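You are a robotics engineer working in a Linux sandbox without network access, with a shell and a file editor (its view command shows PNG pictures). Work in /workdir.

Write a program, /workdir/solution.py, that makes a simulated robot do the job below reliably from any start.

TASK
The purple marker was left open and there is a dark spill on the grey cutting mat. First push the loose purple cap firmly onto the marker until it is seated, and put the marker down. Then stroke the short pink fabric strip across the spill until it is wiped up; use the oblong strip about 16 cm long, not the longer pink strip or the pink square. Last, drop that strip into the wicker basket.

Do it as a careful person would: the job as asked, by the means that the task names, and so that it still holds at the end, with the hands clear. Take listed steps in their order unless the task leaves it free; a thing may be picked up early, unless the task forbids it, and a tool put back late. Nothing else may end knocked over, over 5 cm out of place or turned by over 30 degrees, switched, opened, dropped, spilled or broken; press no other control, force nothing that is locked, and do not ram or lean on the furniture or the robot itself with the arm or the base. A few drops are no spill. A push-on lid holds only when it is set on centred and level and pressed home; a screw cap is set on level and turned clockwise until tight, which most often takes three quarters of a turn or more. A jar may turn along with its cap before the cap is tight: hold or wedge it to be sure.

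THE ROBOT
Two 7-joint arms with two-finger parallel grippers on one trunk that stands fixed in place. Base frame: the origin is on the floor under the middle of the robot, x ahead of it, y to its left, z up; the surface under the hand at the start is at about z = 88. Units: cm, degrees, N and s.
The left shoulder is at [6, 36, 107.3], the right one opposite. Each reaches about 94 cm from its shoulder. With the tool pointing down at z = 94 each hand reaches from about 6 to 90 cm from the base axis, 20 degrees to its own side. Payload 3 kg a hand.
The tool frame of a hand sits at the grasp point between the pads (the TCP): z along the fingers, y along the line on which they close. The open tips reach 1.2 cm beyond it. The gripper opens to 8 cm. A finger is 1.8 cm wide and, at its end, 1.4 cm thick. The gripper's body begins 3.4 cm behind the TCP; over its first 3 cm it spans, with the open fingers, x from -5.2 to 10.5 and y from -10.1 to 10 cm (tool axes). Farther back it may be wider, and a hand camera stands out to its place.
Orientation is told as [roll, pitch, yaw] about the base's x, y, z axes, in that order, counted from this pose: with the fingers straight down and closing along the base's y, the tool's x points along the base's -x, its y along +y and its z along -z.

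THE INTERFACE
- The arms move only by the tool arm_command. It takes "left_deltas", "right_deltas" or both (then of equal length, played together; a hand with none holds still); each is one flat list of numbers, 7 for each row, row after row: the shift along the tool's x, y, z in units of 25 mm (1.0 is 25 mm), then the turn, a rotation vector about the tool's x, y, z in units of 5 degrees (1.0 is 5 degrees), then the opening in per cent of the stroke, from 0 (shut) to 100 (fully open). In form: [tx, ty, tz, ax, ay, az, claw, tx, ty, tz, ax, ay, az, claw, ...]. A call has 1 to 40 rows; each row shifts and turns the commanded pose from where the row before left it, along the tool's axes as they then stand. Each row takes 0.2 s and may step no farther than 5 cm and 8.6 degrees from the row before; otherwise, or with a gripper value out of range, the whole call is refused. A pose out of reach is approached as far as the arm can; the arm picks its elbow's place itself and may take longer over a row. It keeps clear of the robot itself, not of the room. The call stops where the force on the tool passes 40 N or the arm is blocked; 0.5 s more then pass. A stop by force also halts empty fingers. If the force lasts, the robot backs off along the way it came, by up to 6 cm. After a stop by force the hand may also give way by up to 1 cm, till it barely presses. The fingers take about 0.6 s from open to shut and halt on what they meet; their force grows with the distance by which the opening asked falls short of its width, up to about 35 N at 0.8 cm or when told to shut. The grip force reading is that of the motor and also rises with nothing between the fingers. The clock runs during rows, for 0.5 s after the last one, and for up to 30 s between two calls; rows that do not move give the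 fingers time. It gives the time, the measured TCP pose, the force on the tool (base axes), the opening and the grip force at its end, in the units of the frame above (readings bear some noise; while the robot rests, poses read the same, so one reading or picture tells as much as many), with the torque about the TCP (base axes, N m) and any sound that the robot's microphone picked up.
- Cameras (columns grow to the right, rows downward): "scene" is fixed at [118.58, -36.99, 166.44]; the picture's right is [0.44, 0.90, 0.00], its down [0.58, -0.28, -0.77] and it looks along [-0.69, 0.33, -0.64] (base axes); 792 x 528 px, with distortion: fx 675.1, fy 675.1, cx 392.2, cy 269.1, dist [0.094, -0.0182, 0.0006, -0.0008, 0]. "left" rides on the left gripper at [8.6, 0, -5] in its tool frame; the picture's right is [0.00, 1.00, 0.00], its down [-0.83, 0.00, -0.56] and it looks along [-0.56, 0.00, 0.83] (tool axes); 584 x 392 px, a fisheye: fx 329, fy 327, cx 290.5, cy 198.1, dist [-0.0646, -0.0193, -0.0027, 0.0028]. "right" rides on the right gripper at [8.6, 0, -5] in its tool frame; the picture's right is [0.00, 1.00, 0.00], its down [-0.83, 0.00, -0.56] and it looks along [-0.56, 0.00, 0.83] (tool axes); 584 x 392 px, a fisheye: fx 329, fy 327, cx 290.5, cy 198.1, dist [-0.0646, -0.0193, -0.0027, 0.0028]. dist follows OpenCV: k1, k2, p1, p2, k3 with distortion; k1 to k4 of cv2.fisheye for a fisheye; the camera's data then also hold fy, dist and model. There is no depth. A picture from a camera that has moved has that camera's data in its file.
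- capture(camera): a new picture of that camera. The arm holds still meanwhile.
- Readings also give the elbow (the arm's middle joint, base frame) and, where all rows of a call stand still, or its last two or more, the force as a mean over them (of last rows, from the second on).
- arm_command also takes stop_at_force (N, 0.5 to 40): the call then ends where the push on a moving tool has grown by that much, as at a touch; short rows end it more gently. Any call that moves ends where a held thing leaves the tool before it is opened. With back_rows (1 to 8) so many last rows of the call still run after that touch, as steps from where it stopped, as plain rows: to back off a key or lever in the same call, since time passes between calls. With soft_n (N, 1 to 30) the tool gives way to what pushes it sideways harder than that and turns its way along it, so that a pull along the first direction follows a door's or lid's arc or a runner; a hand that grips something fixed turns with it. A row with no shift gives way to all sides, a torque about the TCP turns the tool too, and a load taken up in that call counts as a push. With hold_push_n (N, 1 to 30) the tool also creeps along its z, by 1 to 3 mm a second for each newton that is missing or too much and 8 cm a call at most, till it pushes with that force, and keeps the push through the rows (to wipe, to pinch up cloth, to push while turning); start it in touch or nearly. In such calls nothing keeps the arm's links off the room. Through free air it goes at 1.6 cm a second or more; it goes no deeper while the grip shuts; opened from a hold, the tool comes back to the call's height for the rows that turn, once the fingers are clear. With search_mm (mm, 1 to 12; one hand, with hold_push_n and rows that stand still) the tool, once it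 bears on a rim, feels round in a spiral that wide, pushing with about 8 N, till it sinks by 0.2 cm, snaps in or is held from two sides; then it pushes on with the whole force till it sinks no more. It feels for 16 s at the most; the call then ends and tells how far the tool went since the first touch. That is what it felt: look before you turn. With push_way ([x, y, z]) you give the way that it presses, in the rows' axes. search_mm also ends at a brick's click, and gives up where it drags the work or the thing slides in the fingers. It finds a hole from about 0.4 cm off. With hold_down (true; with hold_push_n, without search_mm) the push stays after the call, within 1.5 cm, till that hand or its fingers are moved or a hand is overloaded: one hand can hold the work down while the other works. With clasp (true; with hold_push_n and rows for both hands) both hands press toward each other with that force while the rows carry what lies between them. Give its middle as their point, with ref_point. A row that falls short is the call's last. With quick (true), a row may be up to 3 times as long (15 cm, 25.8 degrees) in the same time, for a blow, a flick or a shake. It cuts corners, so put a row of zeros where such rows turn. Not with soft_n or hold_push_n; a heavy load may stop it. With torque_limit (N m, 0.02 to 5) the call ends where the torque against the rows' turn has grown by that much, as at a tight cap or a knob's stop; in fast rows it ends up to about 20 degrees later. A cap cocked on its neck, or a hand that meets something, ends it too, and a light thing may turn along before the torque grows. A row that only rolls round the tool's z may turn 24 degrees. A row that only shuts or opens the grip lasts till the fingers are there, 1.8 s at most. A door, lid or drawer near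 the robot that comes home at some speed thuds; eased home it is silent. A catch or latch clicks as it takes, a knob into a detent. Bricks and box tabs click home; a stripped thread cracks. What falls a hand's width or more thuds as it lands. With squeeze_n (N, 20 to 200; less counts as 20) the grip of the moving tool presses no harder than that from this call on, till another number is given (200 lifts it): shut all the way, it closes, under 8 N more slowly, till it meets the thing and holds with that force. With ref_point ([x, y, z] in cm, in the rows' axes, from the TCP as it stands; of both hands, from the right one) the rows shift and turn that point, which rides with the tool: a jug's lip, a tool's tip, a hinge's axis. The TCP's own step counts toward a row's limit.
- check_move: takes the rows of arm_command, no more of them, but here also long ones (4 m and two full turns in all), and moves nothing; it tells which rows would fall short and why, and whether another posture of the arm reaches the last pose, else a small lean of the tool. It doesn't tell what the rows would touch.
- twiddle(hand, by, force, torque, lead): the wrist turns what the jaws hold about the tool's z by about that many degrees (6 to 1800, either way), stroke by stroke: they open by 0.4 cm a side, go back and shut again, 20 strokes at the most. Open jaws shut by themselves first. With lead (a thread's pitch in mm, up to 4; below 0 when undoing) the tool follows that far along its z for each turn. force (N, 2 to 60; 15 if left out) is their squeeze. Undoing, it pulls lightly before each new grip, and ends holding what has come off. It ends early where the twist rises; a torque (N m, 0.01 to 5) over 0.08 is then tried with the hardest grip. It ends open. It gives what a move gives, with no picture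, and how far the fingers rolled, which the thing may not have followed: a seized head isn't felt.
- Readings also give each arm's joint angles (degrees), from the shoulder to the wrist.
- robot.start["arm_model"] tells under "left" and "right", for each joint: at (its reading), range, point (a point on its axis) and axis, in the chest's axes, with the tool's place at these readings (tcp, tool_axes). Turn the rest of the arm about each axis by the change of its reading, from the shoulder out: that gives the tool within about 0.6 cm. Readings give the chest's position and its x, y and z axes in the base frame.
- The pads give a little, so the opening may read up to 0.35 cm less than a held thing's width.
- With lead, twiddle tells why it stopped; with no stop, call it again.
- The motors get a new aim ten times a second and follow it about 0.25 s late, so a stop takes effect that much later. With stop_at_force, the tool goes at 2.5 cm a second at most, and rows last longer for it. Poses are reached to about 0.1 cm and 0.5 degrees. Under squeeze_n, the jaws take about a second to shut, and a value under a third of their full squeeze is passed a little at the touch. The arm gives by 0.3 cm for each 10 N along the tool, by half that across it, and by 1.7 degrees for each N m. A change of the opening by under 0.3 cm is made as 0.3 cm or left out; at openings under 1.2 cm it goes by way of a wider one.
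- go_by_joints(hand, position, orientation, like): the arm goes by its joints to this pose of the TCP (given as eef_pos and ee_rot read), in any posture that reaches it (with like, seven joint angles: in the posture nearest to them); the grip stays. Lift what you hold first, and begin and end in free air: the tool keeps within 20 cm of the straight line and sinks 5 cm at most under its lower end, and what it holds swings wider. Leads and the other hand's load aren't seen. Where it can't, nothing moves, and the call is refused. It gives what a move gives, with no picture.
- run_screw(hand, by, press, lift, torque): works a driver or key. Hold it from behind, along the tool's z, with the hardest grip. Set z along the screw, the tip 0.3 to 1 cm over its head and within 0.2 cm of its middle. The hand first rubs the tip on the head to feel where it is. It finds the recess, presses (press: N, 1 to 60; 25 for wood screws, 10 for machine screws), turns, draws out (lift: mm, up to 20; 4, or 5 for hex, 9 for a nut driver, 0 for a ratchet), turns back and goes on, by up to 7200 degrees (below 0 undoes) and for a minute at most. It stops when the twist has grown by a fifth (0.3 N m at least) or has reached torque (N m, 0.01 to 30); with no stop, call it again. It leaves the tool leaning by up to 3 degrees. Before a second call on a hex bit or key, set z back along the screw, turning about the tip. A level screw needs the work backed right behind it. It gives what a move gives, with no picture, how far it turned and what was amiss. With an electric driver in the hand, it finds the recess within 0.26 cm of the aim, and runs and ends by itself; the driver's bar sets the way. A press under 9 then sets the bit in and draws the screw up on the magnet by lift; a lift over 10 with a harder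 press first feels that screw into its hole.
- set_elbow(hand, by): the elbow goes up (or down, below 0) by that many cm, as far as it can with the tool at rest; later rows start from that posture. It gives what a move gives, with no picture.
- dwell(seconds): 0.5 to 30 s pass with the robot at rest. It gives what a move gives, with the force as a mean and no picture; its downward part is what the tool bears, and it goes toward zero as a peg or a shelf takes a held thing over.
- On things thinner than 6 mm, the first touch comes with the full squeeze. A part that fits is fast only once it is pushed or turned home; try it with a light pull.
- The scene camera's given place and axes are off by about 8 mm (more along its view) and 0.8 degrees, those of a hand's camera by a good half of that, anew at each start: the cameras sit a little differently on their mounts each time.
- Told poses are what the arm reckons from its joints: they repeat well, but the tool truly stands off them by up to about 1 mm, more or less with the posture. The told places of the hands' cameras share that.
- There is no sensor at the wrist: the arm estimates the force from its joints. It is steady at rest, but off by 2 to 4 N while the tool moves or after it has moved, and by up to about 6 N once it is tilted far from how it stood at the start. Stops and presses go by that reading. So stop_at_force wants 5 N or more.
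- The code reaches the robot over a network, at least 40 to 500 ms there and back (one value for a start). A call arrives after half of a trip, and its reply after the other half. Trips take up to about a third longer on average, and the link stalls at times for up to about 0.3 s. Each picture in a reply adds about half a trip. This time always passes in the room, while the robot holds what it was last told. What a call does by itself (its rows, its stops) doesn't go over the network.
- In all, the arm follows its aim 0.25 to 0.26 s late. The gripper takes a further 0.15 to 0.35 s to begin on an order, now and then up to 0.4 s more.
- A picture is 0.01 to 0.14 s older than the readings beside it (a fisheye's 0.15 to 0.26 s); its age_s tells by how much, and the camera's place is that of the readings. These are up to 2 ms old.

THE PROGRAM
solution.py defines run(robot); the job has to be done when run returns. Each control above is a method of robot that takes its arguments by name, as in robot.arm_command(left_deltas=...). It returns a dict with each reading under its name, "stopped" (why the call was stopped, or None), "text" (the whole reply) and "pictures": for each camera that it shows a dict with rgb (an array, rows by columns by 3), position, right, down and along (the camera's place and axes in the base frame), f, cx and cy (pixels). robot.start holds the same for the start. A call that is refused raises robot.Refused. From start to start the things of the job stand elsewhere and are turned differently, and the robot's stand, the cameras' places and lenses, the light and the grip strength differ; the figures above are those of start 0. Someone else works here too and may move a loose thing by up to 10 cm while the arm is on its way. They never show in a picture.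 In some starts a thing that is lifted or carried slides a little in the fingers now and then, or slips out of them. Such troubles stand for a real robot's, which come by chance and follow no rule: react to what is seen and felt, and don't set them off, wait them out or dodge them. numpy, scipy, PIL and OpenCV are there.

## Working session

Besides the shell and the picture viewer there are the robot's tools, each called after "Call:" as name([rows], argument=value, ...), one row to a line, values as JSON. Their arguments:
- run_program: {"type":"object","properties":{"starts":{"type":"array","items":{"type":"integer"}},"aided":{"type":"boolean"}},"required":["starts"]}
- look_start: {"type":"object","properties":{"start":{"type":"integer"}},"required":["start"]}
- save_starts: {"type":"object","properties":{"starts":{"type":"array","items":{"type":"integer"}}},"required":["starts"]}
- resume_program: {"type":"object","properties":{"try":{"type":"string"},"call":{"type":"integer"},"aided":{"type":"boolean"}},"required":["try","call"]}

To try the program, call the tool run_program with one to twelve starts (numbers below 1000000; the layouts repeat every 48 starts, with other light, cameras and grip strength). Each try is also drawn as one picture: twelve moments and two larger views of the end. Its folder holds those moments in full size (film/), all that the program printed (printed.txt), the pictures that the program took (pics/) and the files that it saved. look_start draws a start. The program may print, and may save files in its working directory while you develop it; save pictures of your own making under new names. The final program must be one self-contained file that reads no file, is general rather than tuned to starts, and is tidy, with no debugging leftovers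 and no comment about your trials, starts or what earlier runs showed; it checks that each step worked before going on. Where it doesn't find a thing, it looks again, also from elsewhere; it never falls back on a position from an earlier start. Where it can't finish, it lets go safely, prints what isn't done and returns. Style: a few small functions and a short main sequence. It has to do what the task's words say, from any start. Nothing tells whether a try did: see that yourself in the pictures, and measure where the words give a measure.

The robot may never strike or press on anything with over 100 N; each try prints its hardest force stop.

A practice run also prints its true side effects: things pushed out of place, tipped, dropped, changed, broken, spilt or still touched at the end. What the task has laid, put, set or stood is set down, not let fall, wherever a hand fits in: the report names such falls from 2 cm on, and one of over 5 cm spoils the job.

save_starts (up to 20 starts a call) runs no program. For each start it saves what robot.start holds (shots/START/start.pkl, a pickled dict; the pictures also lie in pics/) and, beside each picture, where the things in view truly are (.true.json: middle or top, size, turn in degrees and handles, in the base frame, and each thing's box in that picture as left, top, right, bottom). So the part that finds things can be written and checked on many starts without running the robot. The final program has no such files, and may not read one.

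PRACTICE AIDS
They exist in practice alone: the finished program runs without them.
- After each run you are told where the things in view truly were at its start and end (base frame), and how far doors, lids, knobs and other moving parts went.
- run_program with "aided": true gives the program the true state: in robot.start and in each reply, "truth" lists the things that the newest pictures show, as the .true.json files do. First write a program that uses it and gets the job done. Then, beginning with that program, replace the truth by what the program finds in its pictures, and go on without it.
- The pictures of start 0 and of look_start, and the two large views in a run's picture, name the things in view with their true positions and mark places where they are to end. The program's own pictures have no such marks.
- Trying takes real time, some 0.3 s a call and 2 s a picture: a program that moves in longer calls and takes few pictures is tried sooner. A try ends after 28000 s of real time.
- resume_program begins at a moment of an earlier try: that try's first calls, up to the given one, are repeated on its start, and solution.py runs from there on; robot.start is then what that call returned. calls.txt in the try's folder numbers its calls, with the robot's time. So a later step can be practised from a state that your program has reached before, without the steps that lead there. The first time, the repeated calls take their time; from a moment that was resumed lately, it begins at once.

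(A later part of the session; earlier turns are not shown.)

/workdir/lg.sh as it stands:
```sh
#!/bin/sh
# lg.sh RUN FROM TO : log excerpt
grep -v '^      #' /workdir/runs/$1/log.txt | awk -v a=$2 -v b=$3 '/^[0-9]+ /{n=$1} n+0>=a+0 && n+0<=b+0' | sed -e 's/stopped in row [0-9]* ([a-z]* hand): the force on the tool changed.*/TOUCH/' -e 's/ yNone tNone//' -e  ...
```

```bash
cd /workdir && ls && wc -l p1_see.py p2_act.py && cat build.sh && ./lg.sh 036_start6564 16 36
```

```text
build.sh
cam0.py
dbg.py
e1.py
e2.py
e3.py
e4.py
e5.py
final_v1.py
final_v2.py
lg.sh
lib0.py
lying.pkl
lying2.pkl
mm.py
mont.py
p1_old.py
p1_see.py
p2_act.py
p2_old.py
pads.py
pics
prog.py
runs
shots
sm.sh
solution.py
start0
summ.py
t_cap.py
t_cap2.py
t_cap3.py
t_h2.py
t_h3.py
t_h4.py
t_held.py
t_m.py
t_m2.py
t_m3.py
t_m4.py
t_m5.py
t_pink.py
t_rem.py
t_see.py
t_sp.py
t_spill.py
t_spill2.py
t_wb.py
t_wb2.py
tr.py
v
wb.pkl
x1.py
x2.py
x3.py
x4.py
x5.py
x6.py
x7.py
  392 p1_see.py
  482 p2_act.py
  874 total
#!/bin/sh
cd /workdir
if [ "$1" = final ]; then cat p1_see.py p2_act.py > solution.py; else cat p1_see.py p2_act.py dbg.py > solution.py; fi
cat p1_see.py p2_act.py > prog.py
python3 -c "import solution" && echo built
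16 capture right take_marker>find_basket>search>look_down_on
      TRUE mk [45.1,10.3,88.5] y-96.0 t90 | cap [42.3,66.0,95.6] y-96.0 t0
      -> see_basket ([45.2,-13.2,99.0] [0.19,0.98,0.0]) 0.2s
17 t25.6 R take_marker>approach>travel rows 8  [45.01,10.16,103.04] [0.2,0.5,-11.9] F [-0.5,-0.1,-0.2] gap 1.2 3.29 gf 0.1 
18 capture right take_marker>approach
      TRUE mk [45.1,10.3,88.5] y-96.0 t90 | cap [42.3,66.0,95.6] y-96.0 t0
      -> see_marker ([45.24,10.28,88.55] [0.99,-0.11,0.0]) 0.0s
19 t29.6 R take_marker>approach>draw_clear>park>travel rows 16  [44.97,-50.09,121.09] [0.1,-0.3,-0.1] F [-1.2,-0.7,0.7] gap 1.2 3.29 gf 0.0 
20 t31.2 L take_marker>approach>draw_clear>grip rows 1  [42.02,66.07,96.67] [0.2,-0.2,-0.2] F [1.5,1.2,1.1] gap 1.2 3.29 gf 36.8 
21 t35.4 L take_marker>approach>draw_clear>travel rows 18  [46.09,16.56,95.2] [-0.3,-27.2,-96.3] F [-0.1,1.6,1.2] gap 1.2 3.29 gf 36.6 
22 t40.6 L take_marker>approach>draw_clear rows 23 {'stop_at_force': 8} [45.18,9.58,90.9] [0.0,-27.0,-96.5] F [-0.6,2.6,0.2] gap 1.2 3.29 gf 37.1 
23 t45.2 L take_marker>approach>draw_clear rows 20  [46.3,19.7,90.99] [0.1,-27.1,-96.5] F [-0.1,1.7,-0.4] gap 1.2 3.29 gf 37.1 
24 t46.8 L take_marker>approach>draw_clear>rise rows 5  [46.27,19.68,102.97] [0.0,-27.0,-96.5] F [-0.4,0.7,-1.2] gap 1.2 3.29 gf 36.8 
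!! Trying to cap the marker and put it down: it lay where the hand could not take it.
25 t50.2 L take_marker>stand_by>travel rows 14  [41.79,66.04,96.58] [0.1,-0.2,0.4] F [1.3,0.4,1.0] gap 1.2 3.29 gf 37.3 
26 t52.8 R take_marker>find_basket>search>look_down_on>travel rows 10  [45.01,-13.1,120.99] [-0.3,20.0,0.1] F [0.0,-0.2,1.8] gap 1.2 3.29 gf 0.1 
27 capture right take_marker>find_basket>search>look_down_on
      TRUE mk [44.2,18.5,88.5] y-59.0 t90 | cap [41.9,66.0,95.5] y-96.0 t0
      -> see_basket ([45.2,-13.2,99.0] [0.19,0.98,0.0]) 0.2s
28 t55.4 R take_marker>approach>travel rows 8  [45.07,10.12,103.05] [0.2,0.1,-11.7] F [0.7,-1.5,-0.4] gap 1.2 3.29 gf 0.1 
29 capture right take_marker>approach
      TRUE mk [44.2,18.5,88.5] y-59.0 t90 | cap [41.9,66.0,95.5] y-96.0 t0
      -> see_marker ([44.32,18.59,88.55] [0.86,0.52,0.0]) 0.0s
30 t57.4 R take_marker>approach>travel rows 6  [44.41,18.59,103.04] [0.3,0.1,31.2] F [-2.1,-0.7,0.0] gap 1.2 3.0 gf 0.1 
31 capture right take_marker>approach
      TRUE mk [44.2,18.5,88.5] y-59.0 t90 | cap [42.0,66.0,95.5] y-96.0 t0
      -> see_marker ([44.38,18.54,88.55] [0.86,0.51,0.0]) 0.0s
32 t58.6 R take_marker>approach>travel rows 2  [44.38,18.54,96.61] [-0.2,0.1,30.5] F [-0.7,-0.4,1.0] gap 1.2 3.0 gf 0.0 
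33 capture right take_marker>approach
      TRUE mk [44.2,18.5,88.5] y-59.0 t90 | cap [42.0,66.0,95.5] y-96.0 t0
      -> see_marker ([44.43,18.63,88.55] [0.86,0.51,0.0]) 0.0s
34 t59.7 R take_marker>pick>travel rows 1  [44.43,18.69,96.48] [-0.2,0.1,30.5] F [0.1,0.5,0.4] gap 1.2 3.0 gf 0.0 
35 t63.1 R take_marker>pick rows 4 {'stop_at_force': 8} [44.4,18.63,89.33] [0.2,-0.1,31.0] F [0.6,-0.9,0.0] gap 1.2 3.0 gf 0.0 
36 capture right take_marker>pick
      TRUE mk [44.2,18.5,88.5] y-59.0 t90 | cap [42.0,66.0,95.5] y-96.0 t0
      -> shows_purple 1.0 0.0s
```

```bash
cd /workdir && cat p2_act.py
```

```text
# ---------------------------------------------------------------- the arms

class Arm:
    """One arm with its gripper and its camera. Both arms share the newest readings."""

    def __init__(self, robot, side, readings):
        self.robot, self.side, self.readings = robot, side, readings
        self.sign = 1 if side == "left" else -1
        self.shoulder = np.array([6.0, 36.0 * self.sign, 107.3])
        self.opening = min(self.gap, 8.0)
        self.snapped, self.origin = False, None
        self.shift = camera_shift(Picture(robot.start["pictures"][side]), self.place, self.axes, self.gap)

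    @property
    def place(self):
        return np.array(self.readings[self.side + "_eef_pos"], float)

    @property
    def axes(self):
        return Rotation.from_euler("xyz", self.readings[self.side + "_ee_rot"], degrees=True).as_matrix() @ DOWN

    @property
    def gap(self):
        return self.readings[self.side + "_finger_gap"]

    @property
    def holds(self):
        return self.opening == 0 and 0.07 < self.gap < 2

    def look(self):
        return Picture(self.robot.capture(camera=self.side)["pictures"][self.side], self.axes @ self.shift)

    def look_from_afar(self):
        return Picture(self.robot.capture(camera="scene")["pictures"]["scene"])

    def look_down_on(self, spot):
        self.travel(at_height((np.clip(spot[0], 28, 54), spot[1]), LOOKOUT), tool(0, -20))
        return self.look()

    def play(self, rows, **options):
        """Run rows at the present opening; tells whether they were stopped."""
        for first in range(0, len(rows), 40):
            flat = [float(v) for row in rows[first:first + 40] for v in (*row, self.opening / 0.08)]
            held = self.holds
            self.readings.update(self.robot.arm_command(**{self.side + "_deltas": flat}, **options))
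            self.snapped |= "snap" in self.readings["text"]
            if held and not self.holds or "left the tool" in self.readings["text"]:
                raise Failed("a held thing slipped out of the fingers")
            if self.readings["stopped"]:
                return True
        return False

    def move(self, *poses, step=4.0, **options):
        """Go in straight lines through poses, each (place, axes); with stop_at_force, a touch may end it."""
        place, axes, rows = self.place, self.axes, []
        for next_place, next_axes in poses:
            shift, swing = next_place - place, Rotation.from_matrix(axes.T @ next_axes).as_rotvec(degrees=True)
            count = int(np.ceil(max(np.linalg.norm(shift) / step, np.linalg.norm(swing) / 7.5) - 1e-6))
            for _ in range(count):
                rows.append([*shift @ axes / count / 2.5, *swing / count / 5])
                axes = axes @ Rotation.from_rotvec(swing / count, degrees=True).as_matrix()
            place = next_place
        stopped = self.play(rows, **options)
        if "stop_at_force" not in options and (stopped or np.linalg.norm(self.place - place) > 1.5):
            raise Failed(f"the {self.side} hand did not get where it should")

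    def rest_yaw(self, place):
        """The tool's yaw at a place with the wrist in the middle of its range."""
        return heading(place - self.shoulder) + WRIST_MIDDLE * self.sign

    def wrist_turn(self, place, axes, about=0.0):
        return about + wrapped(heading(-axes[:, 0]) - self.rest_yaw(place) - about)

    def overreach(self, place, axes):
        """How much too far from the shoulder a pose is; below zero, how much too close."""
        wrist = wrist_of(place, axes) - self.shoulder
        out = np.hypot(*wrist[:2])
        return out - np.clip(out, 27, 8.8 + np.sqrt(70.5 ** 2 - wrist[2] ** 2))

    def reachable(self, place, axes):
        """The pose, shifted toward or away from the shoulder as far as the arm needs."""
        return place - self.overreach(place, axes) * unit(at_height(place - self.shoulder, 0)), axes

    def travel(self, place, axes, clear=HIGH):
        """Go to a pose over the things on the table, turning the way round that the wrist allows."""
        ends = [(self.place, self.axes), (place, axes)]
        wrist = self.sign * (self.readings[self.side + "_joint angles"][6] - WRIST_MIDDLE)
        yaws = [self.rest_yaw(p) + self.wrist_turn(p, a, about) for (p, a), about in zip(ends, (wrist, 0))]
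        stages, poses = 2 + int(np.ptp(yaws) // 150), []
        if apart(place, self.place) > 5 or stages > 2:
            first, last = [(at_height(p, max(p[2], clear)), a) for p, a in ends]
            places, yaws = np.linspace(first[0], last[0], stages), np.linspace(*yaws, stages)
            poses = [first, *zip(places[1:-1], map(tool, yaws[1:-1])), last]
        self.move(*[self.reachable(*pose) for pose in poses + ends[1:]])

    def rise(self, height):
        self.move(self.reachable(at_height(self.place, height), self.axes), step=3)

    def grip(self, opening):
        self.opening = opening
        self.play([STILL])

    def press(self, force, opening):
        self.opening = opening
        self.play([STILL] * 8, hold_push_n=force, hold_down=True)

    def park(self):
        self.travel(np.array([45.0, 50.0 * self.sign, LOOKOUT]), tool())


# ---------------------------------------------------------------- taking and putting down

def search(arm, see, guess):
    """Look for a thing from above: where it is expected, then round about."""
    for offset in ((0, 0), (-12, 0), (0, 20), (0, -20), (15, 0), (0, 40), (0, -40)):
        spot = guess[:2] + offset
        spot[1] = arm.sign * np.clip(arm.sign * spot[1], -20, 70)
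        thing = see(arm.look_down_on(spot)) or see(arm.look_from_afar())
        if thing:
            return thing
    raise Failed("it is nowhere to be seen")


def find_basket(job):
    for _ in range(3):
        guess = job.basket.centre
        job.basket = search(job.right, see_basket, guess)
        if apart(job.basket.centre, guess) < 6:
            return


def stand_by(job):
    """Take the left hand out of the right one's way, to wait low over the bare table."""
    job.left.travel(WAITING, tool(), clear=LOW)


def needed_shift(job, arm, place, axes):
    """The level shift that would bring a pose within reach and keep the hand's body off the basket."""
    crowding = max(0.0, 1.5 - basket_distance(place + BODY @ axes.T - job.basket.centre, job.basket.way).min())
    return crowding * unit(at_height(place - job.basket.centre, 0)) + arm.reachable(place, axes)[0] - place


def hindrance(job, arm, place, axes):
    """Zero for a pose that wrist, reach and basket all allow."""
    return np.linalg.norm(needed_shift(job, arm, place, axes)) + 100 * (abs(arm.wrist_turn(place, axes)) > 145)


def easiest(job, arm, poses):
    return min(poses, key=lambda pose: hindrance(job, arm, *pose))


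def grasp_across(job, arm, place, yaw, lean=0.0):
    """The pose for a grasp. Where that yaw is hindered, the hand comes askew, opened wider."""
    def cost(twist):
        swing = abs(wrapped(yaw + twist - heading(-arm.axes[:, 0])))
        return 40 * hindrance(job, arm, place, tool(yaw + twist, lean)) + abs(twist) + 0.3 * swing

    twist = min(range(-60, 61, 5), key=cost)
    arm.opening = 3.0 + abs(twist) / 15
    return place, tool(yaw + twist, lean)


def draw_clear(job, thing, shift):
    """Reach behind a thing with the tip of the leaning left hand and draw it broadside into the open."""
    if basket_distance(thing.centre - job.basket.centre, job.basket.way) < -2:
        raise Failed("it lies in the basket")
    arm, away = job.left, unit(shift - (shift @ thing.way) * thing.way)
    behind = at_height(thing.centre - 2 * away, TABLE + BARREL_RADIUS)
    tip = job.held_cap.centre + CAP_HALF * job.held_cap.way if arm.holds else FINGERTIP * Z
    leans = [(-away, 27)] if arm.holds else [(-away, 20), (away, -20)]
    choices = [tool(heading(way) + twist, lean) for twist in sorted(range(-45, 46, 5), key=abs) for way, lean in leans]
    place, axes = easiest(job, arm, [(behind - axes @ tip, axes) for axes in choices])
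    job.right.park()
    arm.grip(0)
    arm.travel(place + 7 * away + 4 * Z, axes)
    arm.move((place + 4 * Z, axes), (place, axes), step=0.5, stop_at_force=8)
    arm.move((arm.place + 10 * away, axes), step=0.5)
    arm.rise(HIGH)


def approach(job, arm, see, thing, grasp_of):
    """Close in on a thing until a picture from just above it shows it where it was aimed at."""
    height = HIGH
    for _ in range(8):
        aim, axes = grasp_of(thing)
        arm.travel(at_height(aim, height), axes)
        thing = see(arm.look()) or search(arm, see, thing.centre)
        place, axes = grasp_of(thing)
        if apart(place, aim) < 6 and hindrance(job, arm, place, axes) > 1:
            draw_clear(job, thing, needed_shift(job, arm, place, axes))
            raise Failed("it lay where the hand could not take it")
        if apart(place, aim) < 0.9 and height == LOW:
            return thing
        height = LOW if apart(place, aim) < 6 else HIGH
    raise Failed("it does not show twice in the same place")


def pick(arm, place, axes, rod, purple_span):
    """Feel down round the cap or the marker, see that it is between the fingers, shut them and lift it."""
    arm.travel(at_height(place, LOW), axes)
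    arm.move((place, axes), step=2, stop_at_force=8)
    if arm.place[2] > place[2] + 0.7 or not shows_purple(arm.look(), rod.centre + np.outer(purple_span, rod.way)):
        arm.rise(HIGH)
        raise Failed("it is not between the fingers")
    arm.grip(0)
    if not 0.7 < arm.gap < 1.7:
        arm.grip(3.0)
    arm.origin = place, axes
    arm.rise(LOW)
    if not arm.holds:
        raise Failed("the fingers did not close on it")


def put_down(arm, place, axes):
    """Lower what the hand holds until it touches, let go and rise."""
    arm.move((place, axes), stop_at_force=6)
    arm.grip(3.0)
    arm.rise(max(LOW, arm.place[2]) + 2)


def carry_to(arm, place, axes):
    arm.travel(place + 3 * Z, axes)
    put_down(arm, place, axes)


def give_back(job):
    """Put what the hands hold back where it was taken from, but not onto the marker, and park the hands."""
    stand_by(job)
    for arm in (job.right, job.left):
        if arm.holds:
            place, axes = arm.origin
            if arm is job.left and apart(place, job.marker.centre) < 9:
                place = np.array([place[0], job.marker.centre[1] + 10, place[2]])
            carry_to(arm, place, axes)
        arm.park()


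def give_up(job):
    """Give back what the hands hold; where that fails, lower it right below the hand until it touches."""
    arms, troubles = (job.right, job.left), suppress(Failed, job.left.robot.Refused)
    with troubles:
        if any(arm.holds for arm in arms):
            give_back(job)
    for arm in arms:
        with troubles:
            if arm.holds:
                put_down(arm, at_height(arm.place, TABLE + FINGERTIP), arm.axes)


# ---------------------------------------------------------------- the marker

def take_cap(job):
    """Take a standing cap by its top, a lying one across, with its mouth toward the hand's camera."""
    arm = job.left

    def grasp_of(cap):
        if cap.way[2]:
            return grasp_across(job, arm, at_height(cap.centre, TABLE + 2 * CAP_HALF - 0.7), 0)
        place = at_height(cap.centre - 0.7 * cap.way, TABLE + 1.45)
        return grasp_across(job, arm, place, heading(-cap.way), -15)

    if job.right.holds:
        give_back(job)
    job.right.park()
    job.cap = approach(job, arm, see_cap, job.cap, grasp_of)
    place, axes = grasp_of(job.cap)
    pick(arm, place, axes, job.cap, (-1.0, 1.0))
    way = Z if job.cap.way[2] else level(heading(axes[:, 0])) @ axes
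    job.held_cap = Rod((job.cap.centre - place) @ axes * [1, 0, 1], way)


def take_marker(job):
    """Take the marker at its middle, with the nib pointing away from the hand's camera."""
    arm = job.right

    def grasp_of(marker):
        return grasp_across(job, arm, at_height(marker.centre, MARKER_GRIP), heading(marker.way))

    stand_by(job)
    find_basket(job)
    job.marker = approach(job, arm, see_marker, job.marker, grasp_of)
    pick(arm, *grasp_of(job.marker), job.marker, (-4.3, 1.2))


def facing(marker, across, cap, standoff):
    """The left hand's pose that holds the cap's mouth in line with the marker, so far ahead of its nib."""
    axes = np.column_stack([across, np.cross(across, marker.way), -marker.way])
    pitch = np.degrees(np.arctan2(cap.way[0], cap.way[2]))
    axes = turn(marker.way, -pitch / 4) @ axes @ turn(Y, -pitch)
    return marker.centre + marker.way * (NIB + standoff + CAP_HALF) - axes @ cap.centre, axes


def line_up(job):
    """Hold cap and marker out toward each other and see how they sit in the fingers."""
    left, right = job.left, job.right
    if apart(right.place, MEETING) > 4:
        stand_by(job)
    right.travel(MEETING, tool(70, 25))
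    expected, upright = Rod(right.place + GRIP_DEPTH * right.axes[:, 2], -right.axes[:, 0]), Rod(1.1 * Z, Z)
    left.move(facing(expected, right.axes[:, 1], upright, 12))
    left.move(facing(expected, right.axes[:, 1], upright, 4), step=2)
    picture = left.look()
    cap = see_held_cap(picture, left.place, left.axes, job.held_cap)
    marker = see_held_marker(picture, right.place, right.axes)
    straight = marker and apart(marker.centre, expected.centre) < 1.8 and marker.way @ expected.way > 0.95
    if not (cap and straight and wrist_of(*facing(marker, right.axes[:, 1], cap, 0))[2] > LOWEST_WRIST):
        give_back(job)
        raise Failed("cap and marker do not both sit well in the fingers")
    return cap, marker


def press_home(arm, way):
    """Feel for the seat, push ever harder until the cap snaps on, and ease off."""
    push = partial(arm.play, [STILL] * 6, push_way=way.tolist())
    push(hold_push_n=15, search_mm=3)
    for force in range(15, 31, 3):
        if not arm.snapped:
            push(hold_push_n=force)
    push(hold_push_n=5)


def push_cap_on(job):
    """Slip the cap over the nib in the air, press it home and take the left hand off it."""
    cap, marker = line_up(job)
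    left, ahead = job.left, partial(facing, marker, job.right.axes[:, 1], cap)
    left.snapped = False
    left.move(ahead(4), ahead(0.7), step=1.5)
    left.move(ahead(SEAT - NIB - 0.5), step=0.4, stop_at_force=5)
    if (left.place - ahead(-0.8)[0]) @ marker.way < 0:
        press_home(left, cap.way)
    job.capped = left.snapped
    if job.capped:
        left.grip(3.0)
        left.move((left.place - 5 * left.axes[:, 2], left.axes), step=2)
    left.move((left.place + 9 * marker.way, left.axes), step=2)
    if not job.capped:
        give_back(job)
        raise Failed("the cap did not snap on")


def put_marker_down(job):
    """Lay the marker where it was found, a little back to leave room for the cap, and look at the cap's seat."""
    yaw = heading(job.home.way)
    spots = [at_height(job.home.centre + turn(Z, yaw) @ [-2, aside, 0], MARKER_GRIP) for aside in range(15)]
    spot, axes = easiest(job, job.right, [(spot, tool(yaw)) for spot in spots])
    stand_by(job)
    carry_to(job.right, spot, axes)
    job.marker = Rod(spot, job.home.way)
    length = see_marker_length(job.right.look()) or search(job.right, see_marker_length, spot)
    job.capped = abs(length - CAPPED_LENGTH) < 0.55
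    if not job.capped:
        raise Failed("the cap is not seated")


def close_marker(job):
    if not (job.capped or job.left.holds):
        take_cap(job)
    if not job.right.holds:
        take_marker(job)
    if not job.capped:
        push_cap_on(job)
    put_marker_down(job)


# ---------------------------------------------------------------- the strip

def take_strip(job, arm):
    """Press the edges of the open fingertips on the strip and pinch up a fold across its middle."""
    def grasp_of(strip):
        place, out = at_height(strip.centre, OVER_CLOTH), heading(strip.centre - arm.shoulder)
        yaw = out + wrapped(heading(strip.way) + 90 - out, 180) * (strip.size[0] > 1.6 * strip.size[1])
        choices = [tool(yaw + twist, CLOTH_LEAN + more) for twist in (0, 45, -45, 90, -90) for more in (0, 3, 6)]
        return arm.reachable(*easiest(job, arm, [(place, axes) for axes in choices]))

    def see(picture):
        return see_used_strip(picture, job.strip.centre) if job.used else see_strip(picture)

    (job.right if arm is job.left else job.left).park()
    arm.opening = 4.0
    job.strip = approach(job, arm, see, job.strip, grasp_of)
    arm.origin = grasp_of(job.strip)
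    arm.move(arm.origin, step=2, stop_at_force=8)
    if not shows_pink(arm.look(), job.strip.centre):
        arm.rise(LOW)
        raise Failed("the strip is no longer under the fingers")
    job.used = True
    arm.press(8, 4.0)
    arm.press(8, 0)
    if not arm.holds:
        arm.grip(4.0)
        arm.rise(LOW)
        raise Failed("the pinch caught no cloth")


def stroke(job, arm):
    """Stroke the held strip to and fro over the spill, then draw it aside to where the right hand reaches it."""
    middle, axes = at_height(job.remains.centre, OVER_CLOTH), tool(0, CLOTH_LEAN)
    arm.rise(OVER_CLOTH + 0.7)
    arm.move((middle + [6, 3, 0.7], axes), (middle + [6, 3, 0], axes), step=1.5)
    arm.press(6, 0)
    middle[2] = arm.place[2]
    ends = product((3, 4.5, 2, -2, -4.5, -3), (-4.5, 5.5))
    arm.move(*[(middle + [x, y, 0], axes) for y, x in ends], step=1.4, hold_push_n=6, hold_down=True)
    spots = [at_height(job.spill.centre, OVER_CLOTH + 0.2) + [8.5, -y, 0] for y in range(14)]
    spot = min(spots, key=lambda spot: job.right.overreach(spot, tool()))
    arm.move((at_height(arm.place, spot[2]), axes), (spot, axes), step=1.5)


def wipe_spill(job):
    """Wipe, leave the strip beside the spill's place and look at that place from two sides."""
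    arm = min(job.left, job.right, key=lambda arm: apart(job.strip.centre, arm.shoulder))
    take_strip(job, arm)
    try:
        stroke(job, arm)
    finally:
        job.strip = job.strip._replace(centre=at_height(arm.place, MAT))
        arm.grip(4.0)
        arm.rise(LOW + 2)
    for offset in ((0, 0), (-3, -5)):
        arm.travel(at_height(job.spill.centre[:2] + offset, LOW + 2), tool(), clear=LOW)
        remains = see_remains(arm.look(), job.spill)
        if remains:
            job.remains = remains
            raise Failed("some of the spill is left")


def drop_strip(job):
    """Hang the strip into the basket, let go and see that it lies there."""
    arm = job.right
    if not arm.holds:
        take_strip(job, arm)
    try:
        arm.rise(CARRY)
        find_basket(job)
        arm.move(*[(at_height(job.basket.centre, height), tool()) for height in (CARRY, RIM + 1)], step=3)
    finally:
        job.strip = job.strip._replace(centre=at_height(arm.place, MAT))
    arm.grip(6.0)
    arm.rise(CARRY)
    search(arm, lambda picture: see_strip_in(picture, job.basket), job.basket.centre)


# ---------------------------------------------------------------- the job

def survey(job):
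    """Find everything in the first pictures and one from over the marker; search for what they do not show."""
    start = job.left.robot.start["pictures"]
    views = [Picture(start[arm.side], arm.axes @ arm.shift) for arm in (job.left, job.right)]
    views.append(Picture(start["scene"]))

    def find(see, arm, views):
        return next(filter(None, map(see, views)), None) or search(arm, see, arm.place)

    job.basket = find(see_basket, job.right, views[1:])
    job.right.park()
    job.strip = find(see_strip, job.left, views)
    views.insert(0, job.left.look_down_on(find(see_marker, job.left, views).centre + 5 * Y))
    job.marker = job.home = find(see_marker, job.left, views)
    job.cap = find(see_cap, job.left, views)
    job.spill = job.remains = find(see_spill, job.left, views)


def run(robot):
    readings = dict(robot.start)
    job = SimpleNamespace(left=Arm(robot, "left", readings), right=Arm(robot, "right", readings),
                          capped=False, used=False)
    steps = [(survey, "find the things"), (close_marker, "cap the marker and put it down"),
             (wipe_spill, "wipe up the spill"), (drop_strip, "drop the strip into the basket")]
    for number, (step, name) in enumerate(steps):
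        for _ in range(15):
            try:
                step(job)
                break
            except (Failed, robot.Refused) as trouble:
                print(f"Trying to {name}: {trouble}.")
        else:
            print("Not done:", "; ".join(name for _, name in steps[number:]))
            give_up(job)
            return
    print("Done.")
```

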